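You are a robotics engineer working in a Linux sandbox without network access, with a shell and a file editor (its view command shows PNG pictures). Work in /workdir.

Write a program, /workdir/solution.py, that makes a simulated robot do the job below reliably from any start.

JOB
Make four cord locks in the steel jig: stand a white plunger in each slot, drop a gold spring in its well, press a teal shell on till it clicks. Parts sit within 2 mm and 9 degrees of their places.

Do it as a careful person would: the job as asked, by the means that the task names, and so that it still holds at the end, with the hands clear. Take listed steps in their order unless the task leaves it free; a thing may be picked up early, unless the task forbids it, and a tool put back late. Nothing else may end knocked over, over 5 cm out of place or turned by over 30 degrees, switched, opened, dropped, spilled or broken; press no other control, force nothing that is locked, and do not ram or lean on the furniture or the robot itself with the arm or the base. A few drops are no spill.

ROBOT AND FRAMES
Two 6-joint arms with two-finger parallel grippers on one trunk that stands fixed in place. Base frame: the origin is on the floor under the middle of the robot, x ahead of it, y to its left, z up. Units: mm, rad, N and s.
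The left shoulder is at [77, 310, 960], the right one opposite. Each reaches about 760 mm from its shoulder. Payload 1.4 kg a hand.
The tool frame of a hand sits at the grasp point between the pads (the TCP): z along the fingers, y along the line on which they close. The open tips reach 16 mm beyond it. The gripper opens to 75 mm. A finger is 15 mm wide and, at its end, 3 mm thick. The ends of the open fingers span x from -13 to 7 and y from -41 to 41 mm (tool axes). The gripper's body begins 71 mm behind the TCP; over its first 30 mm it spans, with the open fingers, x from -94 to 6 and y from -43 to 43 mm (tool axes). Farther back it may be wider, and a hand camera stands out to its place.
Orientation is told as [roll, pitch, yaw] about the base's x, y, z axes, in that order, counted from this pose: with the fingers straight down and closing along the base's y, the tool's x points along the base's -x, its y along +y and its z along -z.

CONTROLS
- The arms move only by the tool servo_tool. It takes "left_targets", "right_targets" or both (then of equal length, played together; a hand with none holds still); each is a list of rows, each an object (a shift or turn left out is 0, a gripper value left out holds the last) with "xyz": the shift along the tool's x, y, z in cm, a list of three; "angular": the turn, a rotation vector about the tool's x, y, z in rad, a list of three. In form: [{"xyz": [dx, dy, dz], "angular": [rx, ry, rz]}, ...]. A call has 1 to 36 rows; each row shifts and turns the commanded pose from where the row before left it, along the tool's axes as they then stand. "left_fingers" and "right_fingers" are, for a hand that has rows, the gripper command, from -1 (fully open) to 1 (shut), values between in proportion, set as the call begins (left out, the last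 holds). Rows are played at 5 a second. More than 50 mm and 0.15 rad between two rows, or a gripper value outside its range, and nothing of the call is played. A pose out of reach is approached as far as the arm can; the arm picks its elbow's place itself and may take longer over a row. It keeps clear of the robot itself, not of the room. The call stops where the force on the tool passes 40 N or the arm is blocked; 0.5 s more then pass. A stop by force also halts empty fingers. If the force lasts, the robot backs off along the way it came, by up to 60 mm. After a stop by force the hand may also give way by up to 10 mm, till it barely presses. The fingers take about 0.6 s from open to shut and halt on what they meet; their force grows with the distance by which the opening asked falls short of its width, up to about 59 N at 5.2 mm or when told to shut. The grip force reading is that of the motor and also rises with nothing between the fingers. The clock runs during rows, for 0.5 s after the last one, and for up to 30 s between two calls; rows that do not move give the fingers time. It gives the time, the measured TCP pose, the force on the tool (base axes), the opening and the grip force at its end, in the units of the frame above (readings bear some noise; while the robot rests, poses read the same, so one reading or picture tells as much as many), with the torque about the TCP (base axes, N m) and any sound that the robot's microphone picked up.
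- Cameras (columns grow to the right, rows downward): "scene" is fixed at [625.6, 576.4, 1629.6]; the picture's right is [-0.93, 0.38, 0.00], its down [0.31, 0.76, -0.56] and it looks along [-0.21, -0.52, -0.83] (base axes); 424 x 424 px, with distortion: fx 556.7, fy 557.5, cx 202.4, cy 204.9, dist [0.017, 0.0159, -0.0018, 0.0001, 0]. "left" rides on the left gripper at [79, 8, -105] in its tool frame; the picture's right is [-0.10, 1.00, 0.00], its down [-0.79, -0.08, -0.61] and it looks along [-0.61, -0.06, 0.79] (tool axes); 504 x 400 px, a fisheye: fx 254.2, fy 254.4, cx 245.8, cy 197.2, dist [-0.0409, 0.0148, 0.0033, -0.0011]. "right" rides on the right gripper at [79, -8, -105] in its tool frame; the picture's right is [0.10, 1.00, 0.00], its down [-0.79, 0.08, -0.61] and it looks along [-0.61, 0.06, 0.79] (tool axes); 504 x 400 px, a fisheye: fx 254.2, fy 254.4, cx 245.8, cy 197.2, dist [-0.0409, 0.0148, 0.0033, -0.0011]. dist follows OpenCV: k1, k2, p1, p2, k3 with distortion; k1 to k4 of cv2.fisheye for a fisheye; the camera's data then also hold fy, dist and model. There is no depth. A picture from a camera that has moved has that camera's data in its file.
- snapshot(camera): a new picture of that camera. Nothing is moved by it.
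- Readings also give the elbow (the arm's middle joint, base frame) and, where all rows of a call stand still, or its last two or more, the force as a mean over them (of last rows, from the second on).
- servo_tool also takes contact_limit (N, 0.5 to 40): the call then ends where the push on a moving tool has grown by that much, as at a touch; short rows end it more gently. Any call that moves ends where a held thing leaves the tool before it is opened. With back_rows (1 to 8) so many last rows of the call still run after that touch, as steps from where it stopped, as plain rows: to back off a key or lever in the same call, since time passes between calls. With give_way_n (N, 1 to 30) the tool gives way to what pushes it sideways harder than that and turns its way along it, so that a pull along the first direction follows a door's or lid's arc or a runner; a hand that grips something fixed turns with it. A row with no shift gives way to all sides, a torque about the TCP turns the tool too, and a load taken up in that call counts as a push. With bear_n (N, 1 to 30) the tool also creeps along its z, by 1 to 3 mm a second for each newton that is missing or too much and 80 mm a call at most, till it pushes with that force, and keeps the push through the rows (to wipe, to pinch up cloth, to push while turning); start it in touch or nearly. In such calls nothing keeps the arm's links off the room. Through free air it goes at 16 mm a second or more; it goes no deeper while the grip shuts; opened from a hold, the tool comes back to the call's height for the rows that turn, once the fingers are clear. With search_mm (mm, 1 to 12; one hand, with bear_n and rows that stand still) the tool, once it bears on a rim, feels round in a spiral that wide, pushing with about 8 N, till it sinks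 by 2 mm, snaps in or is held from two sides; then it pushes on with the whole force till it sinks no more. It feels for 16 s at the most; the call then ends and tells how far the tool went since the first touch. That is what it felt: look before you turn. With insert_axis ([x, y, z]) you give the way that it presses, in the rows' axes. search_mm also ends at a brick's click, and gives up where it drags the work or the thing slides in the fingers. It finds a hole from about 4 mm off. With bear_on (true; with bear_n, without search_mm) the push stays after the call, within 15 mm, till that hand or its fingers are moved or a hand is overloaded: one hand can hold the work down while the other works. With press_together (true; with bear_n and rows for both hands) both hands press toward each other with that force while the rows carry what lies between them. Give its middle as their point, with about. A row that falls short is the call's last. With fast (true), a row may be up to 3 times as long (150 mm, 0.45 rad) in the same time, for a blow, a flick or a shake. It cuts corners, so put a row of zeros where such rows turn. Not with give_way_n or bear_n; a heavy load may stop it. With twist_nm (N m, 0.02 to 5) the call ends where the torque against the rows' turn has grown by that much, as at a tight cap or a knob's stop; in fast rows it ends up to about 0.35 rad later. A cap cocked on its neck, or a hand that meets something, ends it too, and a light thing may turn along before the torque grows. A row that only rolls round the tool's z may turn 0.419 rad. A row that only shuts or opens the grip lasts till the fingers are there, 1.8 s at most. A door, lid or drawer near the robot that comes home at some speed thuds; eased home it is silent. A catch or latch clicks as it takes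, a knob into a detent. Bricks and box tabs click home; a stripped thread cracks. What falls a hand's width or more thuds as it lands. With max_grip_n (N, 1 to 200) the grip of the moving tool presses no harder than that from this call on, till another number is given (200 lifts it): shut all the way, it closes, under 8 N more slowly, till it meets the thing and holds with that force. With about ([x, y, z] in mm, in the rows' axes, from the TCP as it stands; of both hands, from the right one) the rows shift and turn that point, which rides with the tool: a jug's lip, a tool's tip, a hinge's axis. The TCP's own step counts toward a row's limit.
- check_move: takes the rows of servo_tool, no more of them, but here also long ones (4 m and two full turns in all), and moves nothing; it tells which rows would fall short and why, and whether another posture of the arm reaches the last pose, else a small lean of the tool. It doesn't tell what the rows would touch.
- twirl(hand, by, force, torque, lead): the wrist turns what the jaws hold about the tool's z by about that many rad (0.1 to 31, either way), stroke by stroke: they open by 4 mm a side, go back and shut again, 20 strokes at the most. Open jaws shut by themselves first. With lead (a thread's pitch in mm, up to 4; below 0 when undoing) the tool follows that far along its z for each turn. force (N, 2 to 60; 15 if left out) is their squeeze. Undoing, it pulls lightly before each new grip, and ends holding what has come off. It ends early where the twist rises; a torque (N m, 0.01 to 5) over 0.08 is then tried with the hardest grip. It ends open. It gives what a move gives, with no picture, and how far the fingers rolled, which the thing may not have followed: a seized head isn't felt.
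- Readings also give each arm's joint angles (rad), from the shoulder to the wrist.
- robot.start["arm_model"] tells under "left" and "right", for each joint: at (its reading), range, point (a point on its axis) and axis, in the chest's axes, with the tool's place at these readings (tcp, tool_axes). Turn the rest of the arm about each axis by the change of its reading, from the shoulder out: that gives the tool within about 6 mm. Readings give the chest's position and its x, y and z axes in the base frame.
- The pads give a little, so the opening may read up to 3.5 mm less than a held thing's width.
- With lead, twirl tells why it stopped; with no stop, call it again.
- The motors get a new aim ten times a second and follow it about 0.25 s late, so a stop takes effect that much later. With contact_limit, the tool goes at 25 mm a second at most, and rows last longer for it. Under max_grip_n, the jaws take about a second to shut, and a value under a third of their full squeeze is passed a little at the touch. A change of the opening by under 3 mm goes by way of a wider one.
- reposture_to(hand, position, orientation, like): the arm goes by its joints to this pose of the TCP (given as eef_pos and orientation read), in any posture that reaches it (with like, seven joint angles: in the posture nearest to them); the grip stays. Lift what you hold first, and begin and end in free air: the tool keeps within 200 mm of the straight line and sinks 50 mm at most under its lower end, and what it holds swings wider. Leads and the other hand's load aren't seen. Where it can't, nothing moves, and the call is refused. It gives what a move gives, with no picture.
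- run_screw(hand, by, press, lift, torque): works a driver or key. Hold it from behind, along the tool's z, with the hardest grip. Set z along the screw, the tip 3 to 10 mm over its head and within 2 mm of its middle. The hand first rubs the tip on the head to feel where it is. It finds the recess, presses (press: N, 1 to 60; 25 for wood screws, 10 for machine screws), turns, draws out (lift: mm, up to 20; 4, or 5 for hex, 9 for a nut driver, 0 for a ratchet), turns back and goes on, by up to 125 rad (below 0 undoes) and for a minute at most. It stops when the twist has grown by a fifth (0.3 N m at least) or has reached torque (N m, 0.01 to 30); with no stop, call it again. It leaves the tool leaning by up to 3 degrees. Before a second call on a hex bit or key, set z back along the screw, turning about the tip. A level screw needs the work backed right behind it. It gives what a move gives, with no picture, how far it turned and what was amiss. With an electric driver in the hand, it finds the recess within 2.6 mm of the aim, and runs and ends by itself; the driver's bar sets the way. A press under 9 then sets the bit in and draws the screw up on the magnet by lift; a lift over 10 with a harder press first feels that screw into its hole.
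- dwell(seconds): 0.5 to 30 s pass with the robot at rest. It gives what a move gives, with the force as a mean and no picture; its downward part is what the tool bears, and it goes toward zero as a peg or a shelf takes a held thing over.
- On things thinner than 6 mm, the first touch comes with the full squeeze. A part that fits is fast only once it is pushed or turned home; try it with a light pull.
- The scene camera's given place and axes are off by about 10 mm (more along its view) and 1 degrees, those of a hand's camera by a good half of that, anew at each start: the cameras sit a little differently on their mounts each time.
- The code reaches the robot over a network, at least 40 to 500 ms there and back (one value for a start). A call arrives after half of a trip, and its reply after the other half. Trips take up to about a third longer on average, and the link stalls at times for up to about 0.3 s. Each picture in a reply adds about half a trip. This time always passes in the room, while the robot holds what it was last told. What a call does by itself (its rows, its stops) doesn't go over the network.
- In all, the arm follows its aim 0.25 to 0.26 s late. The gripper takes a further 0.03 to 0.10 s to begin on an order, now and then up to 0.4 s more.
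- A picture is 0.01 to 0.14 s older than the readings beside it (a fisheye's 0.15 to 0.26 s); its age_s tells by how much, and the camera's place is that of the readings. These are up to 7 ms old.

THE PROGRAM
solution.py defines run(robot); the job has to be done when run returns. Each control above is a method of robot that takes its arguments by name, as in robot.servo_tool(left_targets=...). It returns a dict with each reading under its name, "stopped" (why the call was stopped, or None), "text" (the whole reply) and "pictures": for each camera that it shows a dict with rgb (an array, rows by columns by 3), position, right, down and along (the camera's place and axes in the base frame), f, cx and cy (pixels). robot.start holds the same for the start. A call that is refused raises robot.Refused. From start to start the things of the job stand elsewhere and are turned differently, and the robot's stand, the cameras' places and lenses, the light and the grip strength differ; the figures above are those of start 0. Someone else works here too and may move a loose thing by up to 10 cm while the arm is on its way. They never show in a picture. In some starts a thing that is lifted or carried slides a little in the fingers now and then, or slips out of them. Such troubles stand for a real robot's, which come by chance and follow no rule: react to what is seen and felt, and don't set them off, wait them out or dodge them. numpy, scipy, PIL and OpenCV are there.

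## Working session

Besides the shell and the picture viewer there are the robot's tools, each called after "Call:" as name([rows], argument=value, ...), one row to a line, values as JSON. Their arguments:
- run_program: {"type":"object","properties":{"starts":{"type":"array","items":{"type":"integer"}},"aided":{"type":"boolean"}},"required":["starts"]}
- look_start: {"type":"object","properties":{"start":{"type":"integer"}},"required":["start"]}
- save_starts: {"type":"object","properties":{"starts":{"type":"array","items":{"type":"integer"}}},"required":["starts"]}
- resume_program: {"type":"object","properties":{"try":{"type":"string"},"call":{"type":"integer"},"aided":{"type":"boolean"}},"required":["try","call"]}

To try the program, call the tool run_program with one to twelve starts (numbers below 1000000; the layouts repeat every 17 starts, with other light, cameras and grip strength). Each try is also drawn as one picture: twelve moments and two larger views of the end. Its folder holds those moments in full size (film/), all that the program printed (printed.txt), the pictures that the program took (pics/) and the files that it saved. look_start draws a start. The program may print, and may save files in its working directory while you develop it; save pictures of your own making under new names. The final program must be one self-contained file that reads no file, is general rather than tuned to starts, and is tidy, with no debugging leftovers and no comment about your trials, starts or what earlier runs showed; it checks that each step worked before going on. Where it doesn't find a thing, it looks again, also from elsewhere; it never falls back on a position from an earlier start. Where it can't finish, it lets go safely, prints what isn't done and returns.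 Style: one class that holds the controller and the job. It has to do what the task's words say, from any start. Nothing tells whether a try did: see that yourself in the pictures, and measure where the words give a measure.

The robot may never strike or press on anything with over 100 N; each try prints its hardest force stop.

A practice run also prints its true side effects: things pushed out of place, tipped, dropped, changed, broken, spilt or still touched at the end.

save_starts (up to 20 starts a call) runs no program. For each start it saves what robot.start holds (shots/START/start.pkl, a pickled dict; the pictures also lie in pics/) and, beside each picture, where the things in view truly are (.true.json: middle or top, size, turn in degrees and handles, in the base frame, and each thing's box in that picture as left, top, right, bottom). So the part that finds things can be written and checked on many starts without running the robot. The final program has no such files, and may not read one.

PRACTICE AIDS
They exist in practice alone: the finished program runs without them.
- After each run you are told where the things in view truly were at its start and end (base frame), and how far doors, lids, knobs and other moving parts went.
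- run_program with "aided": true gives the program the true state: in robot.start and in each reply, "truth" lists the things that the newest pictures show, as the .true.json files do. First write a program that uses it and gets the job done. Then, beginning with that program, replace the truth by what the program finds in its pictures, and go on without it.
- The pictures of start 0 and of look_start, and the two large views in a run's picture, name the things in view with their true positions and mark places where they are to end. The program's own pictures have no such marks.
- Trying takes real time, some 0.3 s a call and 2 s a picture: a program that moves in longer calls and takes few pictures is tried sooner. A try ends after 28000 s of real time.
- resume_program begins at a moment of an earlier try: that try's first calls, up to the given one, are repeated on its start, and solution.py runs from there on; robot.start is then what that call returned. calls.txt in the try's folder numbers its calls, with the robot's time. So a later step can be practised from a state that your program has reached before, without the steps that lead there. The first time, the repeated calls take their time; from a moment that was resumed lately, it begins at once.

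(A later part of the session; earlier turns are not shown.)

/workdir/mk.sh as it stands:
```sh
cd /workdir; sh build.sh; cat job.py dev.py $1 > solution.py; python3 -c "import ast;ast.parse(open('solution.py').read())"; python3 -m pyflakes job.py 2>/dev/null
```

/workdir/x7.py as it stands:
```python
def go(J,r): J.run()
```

```bash
cd /workdir; sh mk.sh x7.py; cat src/a_head.py src/b_core.py src/c_vision.py
```

```text
"""Assemble four cord locks in the steel jig, guided by the hand cameras.

Lengths are in mm and angles in rad. A pose is a pair (position, 3x3 axes). "Read" poses are what
the motors report; "true" poses are the filter's estimate of where the hand really is.
"""
from contextlib import suppress
from functools import cache, partial
from itertools import permutations, product
from types import SimpleNamespace

import cv2
import numpy as np
from scipy import ndimage
from scipy.spatial import Delaunay
from scipy.spatial.transform import Rotation

HANDS = ("left", "right")
SIDE = {"left": 1.0, "right": -1.0}
JOINTS = [0, 1, 3, 4, 5, 6]
UP = np.array([0.0, 0.0, 1.0])
BOX = np.array([[-0.5, -0.5, 0.0], [0.5, 0.5, 1.0]])  # corners of a unit box that stands on the origin
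FINGERS_DOWN = np.diag([-1.0, 1.0, -1.0])
MAX_OPENING = 75.0
TIP = 16.0  # how far the fingertips reach beyond the TCP
GRIP = np.array([1.0, 0.0, 13.0])  # the point between the fingertips by which a part is held
TRAVEL = 128.0  # height of the TCP over the table between fixtures
TILT = SimpleNamespace(least=-0.58, easy=0.17, most=0.93)  # beyond these ends the gripper meets the table
TILTS = (TILT.least, -0.35, -0.15, 0.0, TILT.easy, 0.26, 0.35, 0.44, 0.53, 0.61, 0.68, 0.76, 0.84)  # tilting lengthens the reach
TRUNK = SimpleNamespace(low=160.0, high=135.0, step=100.0)  # the least x of the gripper, under and over a step in height
ELBOW = SimpleNamespace(least=0.55, travel=0.8, good=1.05)  # a nearly straight arm is unsteady
TABLE_GUESS = 740.0  # only the starting value of the filter

# Length, width, height, and the places of the slots or pockets.
POCKETS = [(x, y) for x in (-30.0, 30.0) for y in (-24.0, 24.0)]
FIXTURES = {
    "jig": (188.0, 44.0, 20.6, [(x, 0.0) for x in (-69.0, -23.0, 23.0, 69.0)]),
    "plunger": (110.0, 84.0, 18.0, POCKETS),
    "spring": (140.0, 30.0, 18.0, [(x, 0.0) for x in (-54.0, -18.0, 18.0, 54.0)]),
    "shell": (110.0, 84.0, 18.0, POCKETS),
}

# Length, width and height of a part, and the depth of its pocket.
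PARTS = {"plunger": (26.0, 6.0, 19.0, 6.0), "spring": (4.0, 4.0, 16.0, 6.0), "shell": (35.0, 11.0, 24.0, 7.0)}
SEATED = {"plunger": -5.5, "spring": 2.4, "shell": 0.2}  # height of a fitted part's foot over the jig's top
ENTRY = {"plunger": 0.0, "spring": 13.5, "shell": 18.4}  # the same height where it begins to go on
RELEASE = {"plunger": -5.5, "spring": 10.0, "shell": 0.2}  # and where it is let go
GRIP_HEIGHT = {"plunger": 14.0, "spring": 13.5, "shell": 18.0}  # where a part is held, over its foot
# By how much the fingers open wider than a part and are set off its middle: as a rule, then where space is tight.
LEEWAYS = ((11.0, 0.0), (11.0, 4.5), (11.0, -4.5), (4.0, 0.0), (4.0, 4.5), (4.0, -4.5))
REGRIP = 1.5  # the cost of setting a part down and gripping it anew
# Aims at a slot, ahead of the hand and to its side, in the order in which they are tried.
PECKS = ((0, 0), (0, 0), (1.5, 0), (0, 1), (0, -1), (-1.5, 0), (3, 0), (-3, 0), (0, 2), (0, -2), (4.5, 0), (-4.5, 0))

# How square a part's outline is, the radius of its rim, and its dark openings: for each the way that
# it faces, its middle, and two steps from there to the lighter material around it.
SHAPES = {
    "plunger": (4.5, 0.7, [((0, y, 0), (x, 3 * y, 3.4), (4.6, 0, 0), (0, 0, 4.6)) for x in (-7.3, 7.3) for y in (-1, 1)]
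                + [((0, 0, 1), (0, 0, 9.0), (4.5, 0, 0), (7, 0, 0))]),
    "spring": (6.0, 0.5, []),
    "shell": (2.6, 4.0, [((0, y, 0), (x, 5 * y, 0), (5.2, 0, 0), (0, 0, 5.2)) for x in (-7.3, 7.3) for y in (-1, 1)]
              + [((0, 0, -1), (x, 0, -11), (0, 4.8, 0), (4, 4.8, 0)) for x in (-6, 0, 6)]),
}
EDGE_TRUST = {"plunger": 0.9, "spring": 0.15, "shell": 0.4}  # how much a loose part's outline counts beside its colour
LIKENESS = {"plunger": 1.2, "spring": 0.3, "shell": 0.8}  # the score from which pictures show a part
SEEN = {"spring": 0.2, "shell": 0.8}  # the same for one picture of a fitted part; a plunger is checked by its depth
PATIENCE = 12  # steps that are spent on one part

FLIPS = np.outer([0, np.pi], np.eye(6)[5])  # a trial pose as it is, and with head and foot exchanged
CHART = 900  # the charts of the table reach this far ahead and to either side
CLUTTER = 80.0  # the greatest height that is allowed for other things on the table

# Places (x, y, z) and headings from which the left hand looks over the table; the right one mirrors them.
LOOKOUTS = ((300, 280, 900, 0.2), (400, 200, 880, 0.0), (330, 60, 880, -0.5), (260, 60, 900, 0.3))
MORE_LOOKOUTS = ((470, 200, 900, -0.5), (480, 290, 900, 0.0), (470, 80, 900, 0.3), (400, 340, 900, -0.8),
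                 (350, 180, 900, 0.8), (280, 180, 900, -0.8), (420, 0, 900, -0.9), (450, 160, 950, 0.0))
SLOT = (28.5, 8.5)  # mouth of a slot in the jig
SIGHT = 480.0  # farthest distance at which a fixture is measured

# A fixture's top edges, foot edges and slot edges: their weights, and by how many pixels blur and
# glare may shift them outward, all alike and side by side.
EDGE_WEIGHT = (1.0, 0.1, 0.5)
EDGE_BIAS = ((0.4, 0.15), (0.5, 0.5), (0.5, 0.4))

# Filter state: for each arm its camera mount, joint offsets, sag and a local remainder;
# then x, y and yaw of each fixture, and the table's height.
ARM_SPREAD = np.r_[[2.0] * 3, [0.008] * 3, [0.03] * 6, [0.01] * 4, [0.8] * 3, [0.004] * 3]
ARM_STATE = {"left": np.arange(0, 22), "right": np.arange(22, 44)}
FIXTURE_STATE = {name: np.arange(44 + 3 * i, 47 + 3 * i) for i, name in enumerate(FIXTURES)}
TABLE_STATE = 56


def turn(vector):
    """Rotation matrix of a rotation vector."""
    return cv2.Rodrigues(np.asarray(vector, float))[0]


def turn_of(matrix):
    """Rotation vector of a rotation matrix."""
    return Rotation.from_matrix(matrix).as_rotvec()


def tool_axes(heading, tilt=0.0):
    """Fingers down, the camera looking toward heading, the tips swung that way by tilt."""
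    return turn(heading * UP) @ turn([0.0, -tilt, 0.0]) @ FINGERS_DOWN


def grip_pose(point, heading, tilt):
    """The tool's pose that has its gripping point here."""
    axes = tool_axes(heading, tilt)
    return point - axes @ GRIP, axes


def raised(pose, height):
    return pose[0] + height * UP, pose[1]


def unit(vectors):
    return vectors / (np.linalg.norm(vectors, axis=-1, keepdims=True) + 1e-12)


def compose(frame, pose):
    """A pose that is told in a frame, in that frame's own surroundings."""
    return frame[0] + frame[1] @ pose[0], frame[1] @ pose[1]


def relative(pose, frame):
    """A pose told in another pose's frame."""
    return frame[1].T @ (pose[0] - frame[0]), frame[1].T @ pose[1]


def distance(pose, other):
    """How far apart two poses are, with a turn counted at a lever of 200 mm."""
    return np.linalg.norm(pose[0] - other[0]) + 200 * np.linalg.norm(turn_of(pose[1] @ other[1].T))


def outline(length, width, step=4.0):
    """Points on a level rectangle about the origin, with their tangents and outward normals."""
    points, tangents, normals = [], [], []
    for axis, half, offset in ((0, length / 2, width / 2), (1, width / 2, length / 2)):
        for sign in (-1.0, 1.0):
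            tangent, normal = np.eye(3)[axis], sign * np.eye(3)[1 - axis]
            for along in np.linspace(2 - half, half - 2, max(2, int(2 * half / step))):
                points.append(along * tangent + offset * normal)
                tangents.append(tangent)
                normals.append(normal)
    return np.array(points), np.array(tangents), np.array(normals)


@cache
def part_shape(name, count=20):
    """A part as a flat ring with tangents, widened by a ball and by a thickness, and the points of its openings."""
    (length, width, height, _), (squareness, rounding, openings) = PARTS[name], SHAPES[name]
    angles = np.linspace(0, 2 * np.pi, 2000)
    curve = np.c_[np.cos(angles), 0 * angles, np.sin(angles)]
    curve = np.sign(curve) * np.abs(curve) ** (2 / squareness) * (np.array([length, width, height]) / 2 - rounding)
    way = np.cumsum(np.linalg.norm(np.diff(curve, axis=0), axis=1))
    index = np.searchsorted(way, (np.arange(count) + 0.5) * way[-1] / count)
    marks = [(facing, middle, *np.add(middle, steps), *np.subtract(middle, steps)) for facing, middle, *steps in openings]
    return (curve[index], unit(curve[index + 1] - curve[index]), rounding, np.array([0, width / 2 - rounding, 0]),
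            np.reshape(marks, (-1, 6, 3)))


def extent(name, direction):
    """How far a part reaches from its middle in a direction that is told in its own axes."""
    ring, _, rounding, flat, _ = part_shape(name)
    return (ring @ direction).max() + abs(flat @ direction) + rounding


def heading_of(vector):
    return np.arctan2(vector[1], vector[0])


def trial_pose(trial):
    """The pose of a trial, which holds a part's middle, then its yaw, lean and spin."""
    return trial[:3], Rotation.from_euler("ZXY", trial[3:]).as_matrix()


def finger_thickness(z):
    """Thickness of a finger's front face at the tool's z."""
    return np.interp(z, [-55.0, -13.0, TIP], [24.4, 6.5, 1.3])


def finger_back(z):
    """The tool's x of a finger's sloping back at the tool's z; its front is at 7."""
    return np.interp(z, [-71.0, TIP], [-94.0, -6.0])


@cache
def gripper_shape(opening):
    """Points on the fingers, the gripper's body and its camera, with a margin that grows outward."""
    fingers = [(x, sign * (opening / 2 + y), z) for z in np.r_[TIP:-14:-3, -20:-72:-10]
               for x in np.linspace(finger_back(z), 7, 7) for y in (0, finger_thickness(z) + 0.7) for sign in (-1, 1)]
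    body = product(np.linspace(-98, 8, 8), np.linspace(-46, 46, 11), (-51, -71, -105))
    camera = [(x, y, z) for x, z in ((30, -105), (50, -105), (66, -92), (79, -92), (90, -105), (92, -118))
              for y in np.linspace(-24, 24, 7)]
    return np.array([*fingers, *body, *camera]) * [1.04, 1.04, 1.0]


def sample(image, pixels):
    """Bilinear samples of an image at an array of (column, row) pairs."""
    flat = np.asarray(pixels, np.float32).reshape(-1, pixels.shape[-2], 2)
    values = cv2.remap(image, flat[..., 0], flat[..., 1], cv2.INTER_LINEAR, borderMode=cv2.BORDER_REPLICATE)
    return values.reshape(pixels.shape[:-1] + image.shape[2:])


def edge_field(image, blur):
    """Doubled direction of the colour edges as two channels; weak edges count less."""
    smooth = cv2.GaussianBlur(image, (0, 0), blur)
    gx, gy = (cv2.Sobel(smooth, cv2.CV_32F, dx, 1 - dx) / 8 for dx in (1, 0))
    xx, yy, xy = (gx * gx).sum(-1), (gy * gy).sum(-1), (gx * gy).sum(-1)
    return np.stack([xx - yy, 2 * xy], -1) / (xx + yy + 30.0)[..., None]


def part_colour(name, colours, plate):
    """Which of these colours may be the named part's, seen against a plate of that colour."""
    red, green, blue = np.moveaxis(colours * (plate.mean() + 20) / (plate + 20), -1, 0)
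    if name == "shell":
        return (green > 1.3 * red + 10) & (blue > red + 8) & (green > 0.8 * blue)
    if name == "spring":
        return (green > 1.25 * blue + 8) & (red > 0.9 * green) & (green > 0.68 * red)
    return (np.minimum(red, blue) > plate.mean() + 20) & (blue > 0.7 * red)


class Setback(Exception):
    """A step that did not work out."""
    steps = 1


class Impasse(Setback):
    """A setback that is unlikely to pass by trying again."""
    steps = 4


class CordLockJob:
    def __init__(self, robot):
        self.robot = robot
        self.reading = robot.start
        self.arms = {hand: self.build_arm(hand) for hand in HANDS}
        self.state = np.zeros(TABLE_STATE + 1)
        self.state[TABLE_STATE] = TABLE_GUESS
        self.spread = np.diag(np.r_[ARM_SPREAD, ARM_SPREAD, np.ones(12), 6.0] ** 2)
        self.found, self.overviews = set(), []
        self.clutter = self.relief = None
        self.stages = [0] * 4
        self.stock = {name: [0, 1, 2, 3] for name in PARTS}
        self.stray = None  # about where a part is that is in no pocket, slot or hand
        self.setbacks, self.random = 0, np.random.default_rng(0)

    # ---------------------------------------------------------------- kinematics

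    def build_arm(self, hand):
        start = self.robot.start
        model, chest = start["arm_model"][hand], np.array(start["chest position"])
        arm = SimpleNamespace(
            at=np.array(model["at"])[JOINTS], limits=np.array(model["range"])[JOINTS],
            points=np.array(model["point"])[JOINTS] + chest, axes=unit(np.array(model["axis"])[JOINTS]),
            tool=(np.array(model["tcp"]) + chest, Rotation.from_matrix(np.array(model["tool_axes"]).T).as_matrix()))
        (tcp, axes), joint_axes, arm.upright = self.chain(arm, np.array([0, 0, 1, 1, 1, 0]) * np.pi / 2)
        arm.limits[2, 0] = ELBOW.least
        arm.signs = np.sign([joint_axes[0, 2], joint_axes[4, 0], joint_axes[5, 2]])
        arm.wrist = axes.T @ (np.r_[arm.upright[5, :2], arm.upright[4, 2]] - tcp)
        arm.held = arm.last_view = None
        arm.command = position, axes = self.read_pose(hand)
        picture = start["pictures"][hand]
        camera_axes = Rotation.from_matrix(np.array([picture[key] for key in ("right", "down", "along")]).T)
        arm.mount = axes.T @ (picture["position"] - position), axes.T @ camera_axes.as_matrix()
        return arm

    @staticmethod
    def chain(arm, angles):
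        """The tool's pose at these joint angles, with each joint's axis and a point on it."""
        axes, shift, joint_axes, points = np.eye(3), np.zeros(3), [], []
        for axis, point, change in zip(arm.axes, arm.points, angles - arm.at):
            joint_axes.append(axes @ axis)
            points.append(axes @ point + shift)
            step = turn(axis * change)
            shift, axes = shift + axes @ (point - step @ point), axes @ step
        return (axes @ arm.tool[0] + shift, axes @ arm.tool[1]), np.array(joint_axes), np.array(points)

    def solve(self, hand, pose):
        """Joint angles for a pose, and the margin (rad) to the nearest limit; below 0 if out of reach."""
        arm = self.arms[hand]
        base, shoulder, elbow, wrist, knuckle = arm.upright[:5]
        centre = pose[0] + pose[1] @ arm.wrist - base
        azimuth = np.arctan2(centre[1], centre[0])
        pitch, roll, spin = Rotation.from_matrix(turn(-azimuth * UP) @ pose[1] @ FINGERS_DOWN).as_euler("YXZ")
        drop, forearm = wrist[2] - knuckle[2], wrist - elbow
        out = np.hypot(*centre[:2]) - (shoulder[0] - base[0]) + drop * np.sin(pitch)
        up = centre[2] + base[2] - shoulder[2] + drop * np.cos(pitch)
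        upper, lower = elbow[2] - shoulder[2], np.linalg.norm(forearm)
        cosine = (out ** 2 + up ** 2 - upper ** 2 - lower ** 2) / (2 * upper * lower)
        bend = np.arccos(np.clip(cosine, -1, 1))
        lean = np.arctan2(out, up) - np.arctan2(lower * np.sin(bend), upper + lower * np.cos(bend))
        fold = bend + np.arctan2(forearm[2], forearm[0])
        angles = np.array([azimuth * arm.signs[0], lean, fold, np.pi + pitch - lean - fold,
                           np.pi / 2 + roll * arm.signs[1], spin * arm.signs[2]])
        return angles, np.min(np.r_[angles - arm.limits[:, 0], arm.limits[:, 1] - angles]) - 0.03 - max(0.0, cosine - 1)

    def read_pose(self, hand):
        axes = Rotation.from_euler("xyz", self.reading[hand + "_orientation"]).as_matrix() @ FINGERS_DOWN
        return np.array(self.reading[hand + "_eef_pos"], float), axes

    def posture(self, hand, read):
        """Joint angles of a read pose, and the weight's leverage on the four joints that sag."""
        angles = self.solve(hand, read)[0]
        (tcp, axes), joint_axes, points = self.chain(self.arms[hand], angles)
        weights = ((points[2], 1.5, 2), (points[3], 1.0, 3), (tcp + axes @ [-44.0, 0.0, -120.0], 1.0, 6))
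        levers = [sum(mass * (centre - points[j]) for centre, mass, link in weights if link > j) for j in range(1, 5)]
        return angles, (np.cross(levers, -UP) * joint_axes[1:5]).sum(1) / 100

    def tool_at(self, hand, posture, state):
        """True pose of the tool in a posture, for one value of the filter's state."""
        errors = state[ARM_STATE[hand]]
        angles = posture[0] + errors[6:12] + np.r_[0, errors[12:16] * posture[1], 0]
        position, axes = compose(self.chain(self.arms[hand], angles)[0], (errors[:3], turn(errors[3:6])))
        return position + errors[16:19], turn(errors[19:22]) @ axes

    def camera_at(self, hand, posture, state):
        return compose(self.tool_at(hand, posture, state), self.arms[hand].mount)

    def true_pose(self, hand, read=None):
        return self.tool_at(hand, self.posture(hand, read or self.read_pose(hand)), self.state)

    def read_for(self, hand, true):
        """What the motors will read when the tool truly has this pose."""
        read = true
        for _ in range(4):
            position, axes = self.true_pose(hand, read)
            model_position, model_axes = self.chain(self.arms[hand], self.solve(hand, read)[0])[0]
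            read = model_position + true[0] - position, true[1] @ axes.T @ model_axes
        return read

    # ---------------------------------------------------------------- fixtures

    def fixture_pose(self, name, state=None):
        """Middle of a fixture's top face, and its axes."""
        state = self.state if state is None else state
        x, y, yaw = state[FIXTURE_STATE[name]]
        return np.array([x, y, state[TABLE_STATE] + FIXTURES[name][2]]), turn(yaw * UP)

    def seat(self, name, index, height=0.0):
        """The point this high over the mouth of a slot or pocket."""
        centre, axes = self.fixture_pose(name)
        return centre + axes @ np.r_[FIXTURES[name][3][index], height]

    def loosen(self, name, shift, angle):
        """Allow for a fixture having been nudged."""
        index = FIXTURE_STATE[name]
        self.spread[index, index] += np.array([shift, shift, angle]) ** 2

    # ---------------------------------------------------------------- pictures

    def make_view(self, hand, picture):
        read = self.read_pose(hand)
        view = SimpleNamespace(
            hand=hand, image=np.asarray(picture["rgb"], np.float32), read=read, posture=self.posture(hand, read),
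            opening=self.reading[hand + "_opening"], focal=np.array([picture["f"], picture["fy"]]),
            centre=np.array([picture["cx"], picture["cy"]]), dist=np.array(picture["dist"]), matched=set(), seen={})
        self.mask_gripper(view)
        return view

    @staticmethod
    def project(view, camera, points):
        """Fisheye pixels of points, for a camera pose in the same frame."""
        local = (points - camera[0]) @ camera[1]
        radius = np.hypot(local[..., 0], local[..., 1]) + 1e-9
        angle = np.arctan2(radius, local[..., 2])
        angle = angle * np.polyval(np.r_[view.dist[::-1], 1.0], angle ** 2)
        return local[..., :2] * (angle / radius)[..., None] * view.focal + view.centre

    @staticmethod
    def rays(view, camera, pixels):
        plane = (np.asarray(pixels, float) - view.centre) / view.focal
        radius = np.linalg.norm(plane, axis=-1, keepdims=True) + 1e-9
        angle = radius
        for _ in range(6):
            angle = radius / np.polyval(np.r_[view.dist[::-1], 1.0], angle ** 2)
        return np.concatenate([plane / radius * np.sin(angle), np.cos(angle)], -1) @ camera[1].T

    def fill_hull(self, mask, view, camera, points, value=0, margin=0):
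        hull = cv2.convexHull(np.round(self.project(view, camera, np.array(points)) * 8).astype(np.int32))
        cv2.fillConvexPoly(mask, hull, value, shift=3)
        if margin:
            cv2.polylines(mask, [hull], True, value, 2 * margin + 1, shift=3)

    def mask_gripper(self, view):
        """Mark the pixels that show the room, not the gripper or the lens's rim."""
        view.free = np.zeros(view.image.shape[:2], np.uint8)
        cv2.circle(view.free, tuple(int(c) for c in view.centre), 262, 1, -1)
        view.free[[0, 1, -2, -1]] = view.free[:, [0, 1, -2, -1]] = 0
        camera = self.arms[view.hand].mount
        for sign in (-1, 1):
            for levels in ((TIP, -13.0), (-13.0, -55.0)):
                corners = [(x, sign * (view.opening / 2 + y), z) for z in levels for x in (7.0, finger_back(z))
                           for y in (0.0, finger_thickness(z))]
                self.fill_hull(view.free, view, camera, corners, margin=3)
        wide = max(50.0, view.opening / 2 + 26)
        body = [(x, y, z) for x in (8.0, -90.0) for y in np.linspace(-wide, wide, 7) for z in (-54.0, -150.0)]
        self.fill_hull(view.free, view, camera, body, margin=3)
        if held := self.arms[view.hand].held:
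            corners = np.mgrid[-0.5:1, -0.5:1, 0:2].reshape(3, -1).T * PARTS[held.name][:3]
            self.fill_hull(view.free, view, camera, held.pose[0] + corners @ held.pose[1].T, margin=3)

    @staticmethod
    def is_free(mask, pixels):
        columns, rows = np.moveaxis(np.round(pixels).astype(int), -1, 0)
        return mask[np.clip(rows, 0, mask.shape[0] - 1), np.clip(columns, 0, mask.shape[1] - 1)] > 0

    def find_edges(self, view, camera, edges, reach):
        """For each edge point, the strongest colour step within reach pixels across the edge."""
        points, tangents, normals = edges
        pixels = self.project(view, camera, points)
        along = unit(self.project(view, camera, points + 0.1 * tangents) - pixels)
        across = along[:, ::-1] * [1, -1]
        across *= np.sign(((self.project(view, camera, points + 0.1 * normals) - pixels) * across).sum(1))[:, None]
        offsets = np.arange(-reach - 2, reach + 2.01, 0.25)
        line = pixels[:, None] + offsets[:, None] * across[:, None]
        profile = np.mean([sample(view.image, line + a * along[:, None]) for a in (-1.5, -0.5, 0.5, 1.5)], 0)
        slope = 4 * np.linalg.norm(ndimage.gaussian_filter1d(profile, 2.4, axis=1, order=1, mode="nearest"), axis=2)
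        peaks = (slope >= np.roll(slope, 1, 1)) & (slope > np.roll(slope, -1, 1)) & (np.abs(offsets) <= reach)
        best = np.argmax(peaks * np.sqrt(slope) * np.exp(-0.5 * (offsets / reach) ** 2), 1)
        rows, index = np.arange(len(best)), np.clip(best, 1, len(offsets) - 2)
        before, peak, after = (slope[rows, index + k] for k in (-1, 0, 1))
        offset = offsets[index] + 0.125 * (before - after) / np.minimum(before - 2 * peak + after, -1e-6)
        return pixels + np.where(best > 0, offset, 0)[:, None] * across, across, np.where(best > 0, peak, 0.0)

    def calibrate_fingers(self, views):
        """Place a hand's camera relative to its fingertips, from pictures at different openings."""
        arm = self.arms[views[0].hand]
        levels = np.r_[np.arange(12.0, -11, -2), np.arange(-17.0, -48, -4)]
        models = []
        for view in views:
            points, tangents, normals = [], [], []
            for sign in (-1, 1):
                for z in levels:
                    points.append((7.0, sign * (view.opening / 2 + finger_thickness(z)), z))
                    tangents.append((0.0, sign * (finger_thickness(z + 1) - finger_thickness(z)), 1.0))
                    normals.append((0.0, sign, 0.0))
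                points += [(5.5, sign * (view.opening / 2 + 0.9), TIP)] * 3
                tangents += [(0.0, 1.0, 0.0)] * 3
                normals += [(1.0, 0.0, 1.0)] * 3
            models.append([np.array(part, float) for part in (points, tangents, normals)])

        def mount(change):
            return turn(change[3:]) @ (arm.mount[0] + change[:3]), turn(change[3:]) @ arm.mount[1]

        steps = np.arange(-15.0, 15.1, 1.0)
        shifts = np.stack(np.meshgrid(steps, steps, steps[::2]), -1).reshape(-1, 3) @ arm.mount[1].T
        score = -np.linalg.norm(shifts, axis=1) * 0.002
        for view, (points, tangents, _) in zip(views, models):
            along = self.project(view, arm.mount, points + tangents) - self.project(view, arm.mount, points)
            angle = 2 * np.arctan2(along[:, 0], -along[:, 1])
            field = sample(edge_field(view.image, 1.0), self.project(view, arm.mount, points - shifts[:, None]))
            score = score + (field[..., 0] * np.cos(angle) + field[..., 1] * np.sin(angle)).mean(1) / len(views)
        change, prior = np.r_[shifts[np.argmax(score)], 0, 0, 0], np.diag(1 / np.repeat([8.0, 0.008], 3) ** 2)
        for reach in (4, 3, 2, 2):
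            marks = [self.find_edges(view, mount(change), model, reach) for view, model in zip(views, models)]
            strength = np.concatenate([np.minimum(mark[2] / 15, 1) ** 2 for mark in marks])

            def misses(value):
                return np.concatenate([((self.project(view, mount(value), model[0]) - mark[0]) * mark[1]).sum(1)
                                       for view, model, mark in zip(views, models, marks)])

            for _ in range(3):
                miss = misses(change)
                slopes = np.stack([(misses(change + h) - miss) / h.sum() for h in np.diag([.01] * 3 + [1e-4] * 3)], 1)
                weighted = slopes.T * strength / (1 + (miss / (reach / 4)) ** 2) ** 2 / 0.5 ** 2
                change = change - np.linalg.solve(weighted @ slopes + prior, weighted @ miss + prior @ change)
        if np.mean((np.abs(misses(change)) < 0.8) & (strength > 0.1)) < 0.55:
            return False
        arm.mount = mount(change)
        for view in views:
            self.mask_gripper(view)
        return True
```

```bash
cd /workdir; cat src/d_filter.py src/e_search.py
```

```text
    # ---------------------------------------------------------------- filter

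    def drift(self, view):
        """Forget the part of the arm's error that holds only near the last look."""
        arm, index = self.arms[view.hand], ARM_STATE[view.hand][16:]
        way = distance(view.read, arm.last_view.read) if arm.last_view else np.inf
        keep = 0.9 * np.exp(-way / 80)
        load = max(1.0, abs(self.push(view.hand)) / 4)
        self.state[index] *= keep
        self.spread[index] *= keep
        self.spread[:, index] *= keep
        self.spread[index, index] += (load ** 2 - keep ** 2) * ARM_SPREAD[16:] ** 2
        view.followed = arm.last_view.matched or arm.last_view.followed if way < 110 else set()
        arm.last_view = view

    def camera_on(self, view, name, state):
        """The camera's pose in a fixture's frame."""
        return relative(self.camera_at(view.hand, view.posture, state), self.fixture_pose(name, state))

    def standing(self, name):
        """The parts that stand in a fixture: their kinds, and their lower and upper corners in its frame."""
        if name == "jig":
            items = [(kind, slot, SEATED[kind]) for slot in range(4) for kind in list(PARTS)[:self.stages[slot]]]
        else:
            items = [(name, pocket, -PARTS[name][3]) for pocket in self.stock[name]]
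        return [(kind, np.r_[FIXTURES[name][3][index], foot] + BOX * np.add(PARTS[kind][:3], [3, 3, 0]))
                for kind, index, foot in items]

    def visible_edges(self, view, name, camera):
        """The points on a fixture's edges that the camera can see; the outer ones stand against the table."""
        length, width, height, seats = FIXTURES[name]
        points, tangents, normals = outline(length, width)
        face = view.focal[0] * height * ((camera[0] - points) * normals).sum(1) / ((camera[0] - points) ** 2).sum(1)
        thin = (face > 0.3) & (face < 5) & (name != "jig")
        top, foot = ~thin, thin | (face >= 5)
        parts = [(points[top], tangents[top], normals[top]), (points[foot] - height * UP, tangents[foot], normals[foot])]
        if name == "jig":
            points, tangents, normals = outline(*SLOT, step=2.0)
            for rim in (points + np.r_[seat, 0] for seat in seats):
                near = (unit(camera[0] - rim) * normals).sum(1) > 0.3
                parts.append((rim[near], tangents[near], normals[near]))
        edges = [np.concatenate([part[k] for part in parts]) for k in range(3)]
        kind = np.concatenate([np.full(len(part[0]), min(k, 2)) for k, part in enumerate(parts)])
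        outer = kind == 1
        outer[:top.sum()] = face[top] < 5
        sides = np.c_[edges[2][:, :2] > 0, edges[2][:, :2] < 0]
        biases = np.hstack([np.c_[kind == k, sides * (kind == k)[:, None]] * np.repeat(EDGE_BIAS[k], [1, 4]) for k in range(3)])
        sight = camera[0] - edges[0]
        away = np.linalg.norm(sight, axis=1)
        shown = self.is_free(view.free, self.project(view, camera, edges[0])) & (away < SIGHT)
        for _, corners in self.standing(name):
            enter, leave = np.sort((corners[:, None] - edges[0]) / (sight + 1e-9), 0)
            shown &= np.maximum(enter.max(1), 0) > leave.min(1)
        return SimpleNamespace(model=[part[shown] for part in edges], kind=kind[shown], outer=outer[shown],
                               nearness=np.minimum(1, 200 / away[shown]) ** 2, biases=biases[shown],
                               size=np.maximum(1, 200 / away[shown]).sum())

    def fit(self, view, name, guess=None):
        """How well a fixture's edges match a picture, and the filter's state and spread that follow from them."""
        index = np.r_[ARM_STATE[view.hand], FIXTURE_STATE[name], TABLE_STATE]
        state = self.state.copy()
        if guess is not None:
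            state[index[-4:]] = guess

        def twist(value):
            position, axes = relative(self.camera_on(view, name, value), base)
            return np.r_[position, turn_of(axes)]

        def misses(value):
            camera = base[0] + base[1] @ value[:3], base[1] @ turn(value[3:6])
            return ((self.project(view, camera, edges.model[0]) - marks) * across).sum(1) + biases @ value[6:]

        for reach in (7, 5, 3, 2, 3):
            base = self.camera_on(view, name, state)
            edges = self.visible_edges(view, name, base)
            weight, biases = np.array(EDGE_WEIGHT)[edges.kind] * edges.nearness, edges.biases
            if len(weight) < 16 or edges.size < 30 and name not in view.followed:
                return 0.0, None
            marks, across, strength = self.find_edges(view, base, edges.model, reach)
            value = np.zeros(6 + biases.shape[1])
            one, lift = np.eye(len(value)), np.zeros((len(value), len(state)))
            lift[:6, index] = np.stack([twist(state + 1e-4 * h) for h in np.eye(len(state))[index]], 1) / 1e-4
            expected, spread = lift @ (self.state - state), lift @ self.spread @ lift.T
            spread[6:, 6:] = one[6:, 6:]
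            for scale in (reach / 2, reach / 4, reach / 6):
                miss = misses(value)
                slopes = np.c_[np.stack([misses(value + h) - miss for h in 1e-4 * one[:6]], 1) / 1e-4, biases]
                weighted = slopes.T * weight * np.minimum(strength / 8, 1) ** 2 / (1 + (miss / scale) ** 2) ** 2 / 0.6 ** 2
                information = weighted @ slopes
                pull = np.linalg.solve(one + information @ spread, weighted @ (slopes @ (value - expected) - miss))
                value = expected + spread @ pull
            state = self.state + self.spread @ lift.T @ pull
        hits = (np.abs(misses(value)) < np.where(edges.kind == 1, 2.6, 1.5)) & (strength > np.where(edges.outer, 5.0, 2.5))
        counts = edges.nearness * [np.where(edges.outer, 1.0, np.where(hits, 0.7, 0.2)), np.where(edges.kind == 1, 0.3, 1.0)]
        ends, credit = edges.model[2][:, 0] != 0, 2.0 * (name in view.followed)
        match = np.min([((counts * hits) @ side + credit) / (counts @ side + credit + 0.3) for side in (ends, ~ends)], 0).max()
        surprise = np.sqrt(pull @ spread @ pull)
        view.seen.setdefault(name, []).append((match, surprise)); view.raw = edges, misses(value), strength, surprise
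        gain = self.spread @ lift.T
        after = self.spread - gain @ np.linalg.solve(one + information @ spread, information) @ gain.T
        return match - 0.1 * max(0.0, surprise - 4), (state, (after + after.T) / 2)

    def accept(self, fit, needed):
        if fit[0] >= needed:
            self.state, self.spread = fit[1]
        return fit[0] >= needed

    # ---------------------------------------------------------------- finding the fixtures

    def search(self, view, name, anywhere):
        """Likely values of a fixture's x, y, yaw and the table's height, the best first."""
        length, width, height, seats = FIXTURES[name]
        eye = (camera := self.camera_at(view.hand, view.posture, self.state))[0]
        level, known = self.state[TABLE_STATE] + height, self.state[FIXTURE_STATE[name]]
        middle, span, cell = (eye[:2], SIGHT, 2.0) if anywhere else (known[:2], 150.0, 1.0)
        steps = np.arange(-span, span + 1, cell)
        ground = np.stack(np.broadcast_arrays(middle[0] + steps, middle[1] + steps[:, None], level), -1)
        pixels = self.project(view, camera, ground)
        shown = self.is_free(view.free, pixels) & (np.linalg.norm(ground - eye, axis=-1) < SIGHT)
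        flat = sample(view.image, pixels)
        field = edge_field(flat, 0.8) * shown[..., None]
        busy = cv2.blur(np.linalg.norm(field, axis=-1), (int(10 / cell),) * 2)
        plain = (np.ptp(flat, axis=-1) < 0.4 * flat.max(-1) + 8) & shown
        sides, ends = outline(length, width, step=length / 12), outline(length, width, step=width / 8)
        points, normals = (np.vstack([sides[k][sides[2][:, 0] == 0], ends[k][ends[2][:, 0] != 0]]) for k in (0, 2))
        marks = np.vstack([points[:, :2], seats, 0.5 * np.add(seats[:-1], seats[1:])]) @ [1, 1j]
        facing, count = (normals[:, :2] @ [1, 1j]) ** 2, len(points)

        def scores(trials, blur):
            layers = np.dstack([cv2.GaussianBlur(field, (0, 0), blur / cell) * (1 + blur / 3), busy, shown])
            spin = np.exp(1j * trials[:, 2:3])
            spots = (trials[:, :1] + 1j * trials[:, 1:2] + marks * spin * trials[:, 3:] + span * (1 + 1j)) / cell
            values = sample(layers.astype(np.float32), np.stack([spots.real, spots.imag], -1))
            edge = ((values[:, :count, 0] - 1j * values[:, :count, 1]) * facing * spin ** 2).real
            texture = values[:, count:count + 4, 2].mean(1) - values[:, count + 4:, 2].mean(1)
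            return np.minimum(edge, 0.8).sum(1) / (values[:, :count, 3].sum(1) + 0.2 * count) + 0.4 * texture

        random, guesses = np.random.default_rng(0), []
        if anywhere:
            inside = (cv2.blur(np.float32(plain), (13, 13)) > 0.6) & (cv2.blur(busy, (25, 25)) > 0.1)
            centres = (ground[..., :2] - middle)[::2, ::2][inside[::2, ::2]]
            batches = [np.c_[centres, np.tile([yaw, 1.0], (len(centres), 1))] for yaw in np.arange(0, np.pi, 0.07)]
        else:
            batches = [random.normal([0, 0, known[2], 1], [10, 10, 0.05, 0.025], (4000, 4))]
        if not len(batches[0]):
            return []
        trials, score = np.vstack(batches), np.concatenate([scores(batch, 3.0) for batch in batches])
        for _ in range(4):
            best = trials[np.argmax(score)]
            score[np.linalg.norm(trials[:, :2] - best[:2], axis=1) < (25 if anywhere else 5)] = -1
            for blur in (2.5, 1.8, 1.2, 0.8):
                nearby = random.normal(best, blur * np.array([1, 1, 0.012, 0.012]), (600, 4))
                value = scores(nearby, blur)
                best = nearby[np.argsort(value)[-5:]].mean(0)
            centre = eye + (np.r_[middle + best[:2], level] - eye) / best[3]
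            guesses.append((value.max(), np.r_[centre[:2], best[2], centre[2] - height]))
        return [guess for value, guess in sorted(guesses, key=lambda item: -item[0]) if value > (0.6 if anywhere else 0.4)]

    def stocked(self, view, name, index, state):
        """Whether a holder's pocket shows its part; None where the pocket is not in view."""
        length, width, height, depth = PARTS[name]
        seat, camera = np.r_[FIXTURES[name][3][index], 0.0], self.camera_on(view, name, state)
        body = np.mgrid[-0.35:0.36:0.1, -0.3:0.31:0.3, 0.5:1.01:0.25].reshape(3, -1).T * [length, width, height - depth]
        pixels = self.project(view, camera, seat + body)
        if not self.is_free(view.free, pixels).all():
            return None
        plate = sample(view.image, self.project(view, camera, seat + outline(length + 12, width + 16)[0]))
        return np.mean(part_colour(name, sample(view.image, pixels), np.median(plate, 0))) > 0.15

    def discover(self, view, name):
        """Look for a fixture all over a picture."""
        index = FIXTURE_STATE[name]
        for guess in self.search(view, name, anywhere=True):
            before = self.state.copy(), self.spread.copy()
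            state = self.state.copy()
            state[np.r_[index, TABLE_STATE]] = guess
            if name != "jig":
                stock = [self.stocked(view, name, pocket, state) for pocket in self.stock[name]]
                if stock.count(True) < 0.6 * len(stock):
                    continue
            self.spread[index] = self.spread[:, index] = 0
            self.state[index] = guess[:3]
            if name in self.found:
                self.state[index[2]] += np.pi * np.round((before[0][index[2]] - guess[2]) / np.pi)
            self.loosen(name, 40.0, 0.3)
            if self.accept(self.fit(view, name, np.r_[self.state[index], guess[3]]), 0.7):
                self.found.add(name)
                return True
            self.state, self.spread = before
        return False

    def track(self, view, name, needed):
        """Measure a known fixture where it is expected; the first in a picture is also sought close by."""
        fits = [self.fit(view, name)]
        if not view.matched and fits[0][0] < 0.85:
            fits += [self.fit(view, name, guess) for guess in self.search(view, name, anywhere=False)]
        if self.accept(max(fits, key=lambda fit: fit[0]), needed):
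            view.matched.add(name)

    def measure(self, view, target=None):
        """Measure the known fixtures in a picture, and seek the others. For the target, a poorer match will do."""
        self.drift(view)
        shown = {name: self.visible_edges(view, name, self.camera_on(view, name, self.state)).nearness.sum()
                 for name in self.found}
        names = sorted((name for name in shown if shown[name] > (4 if name == target else 16)),
                       key=lambda name: (name != target, -shown[name]))
        for name in names:
            self.track(view, name, 0.8)
        for name in names:
            if name not in view.matched and (view.matched or name == target):
                self.track(view, name, 0.8 if name != target else 0.5 if view.matched else 0.6)
        view.matched |= {name for name in FIXTURES if name not in self.found and self.discover(view, name)}
        view.state = self.state.copy()
        return view

    def snap(self, hand):
        return self.make_view(hand, self.robot.snapshot(camera=hand)["pictures"][hand])

    def look(self, hand, target=None):
        return self.measure(self.snap(hand), target)
```

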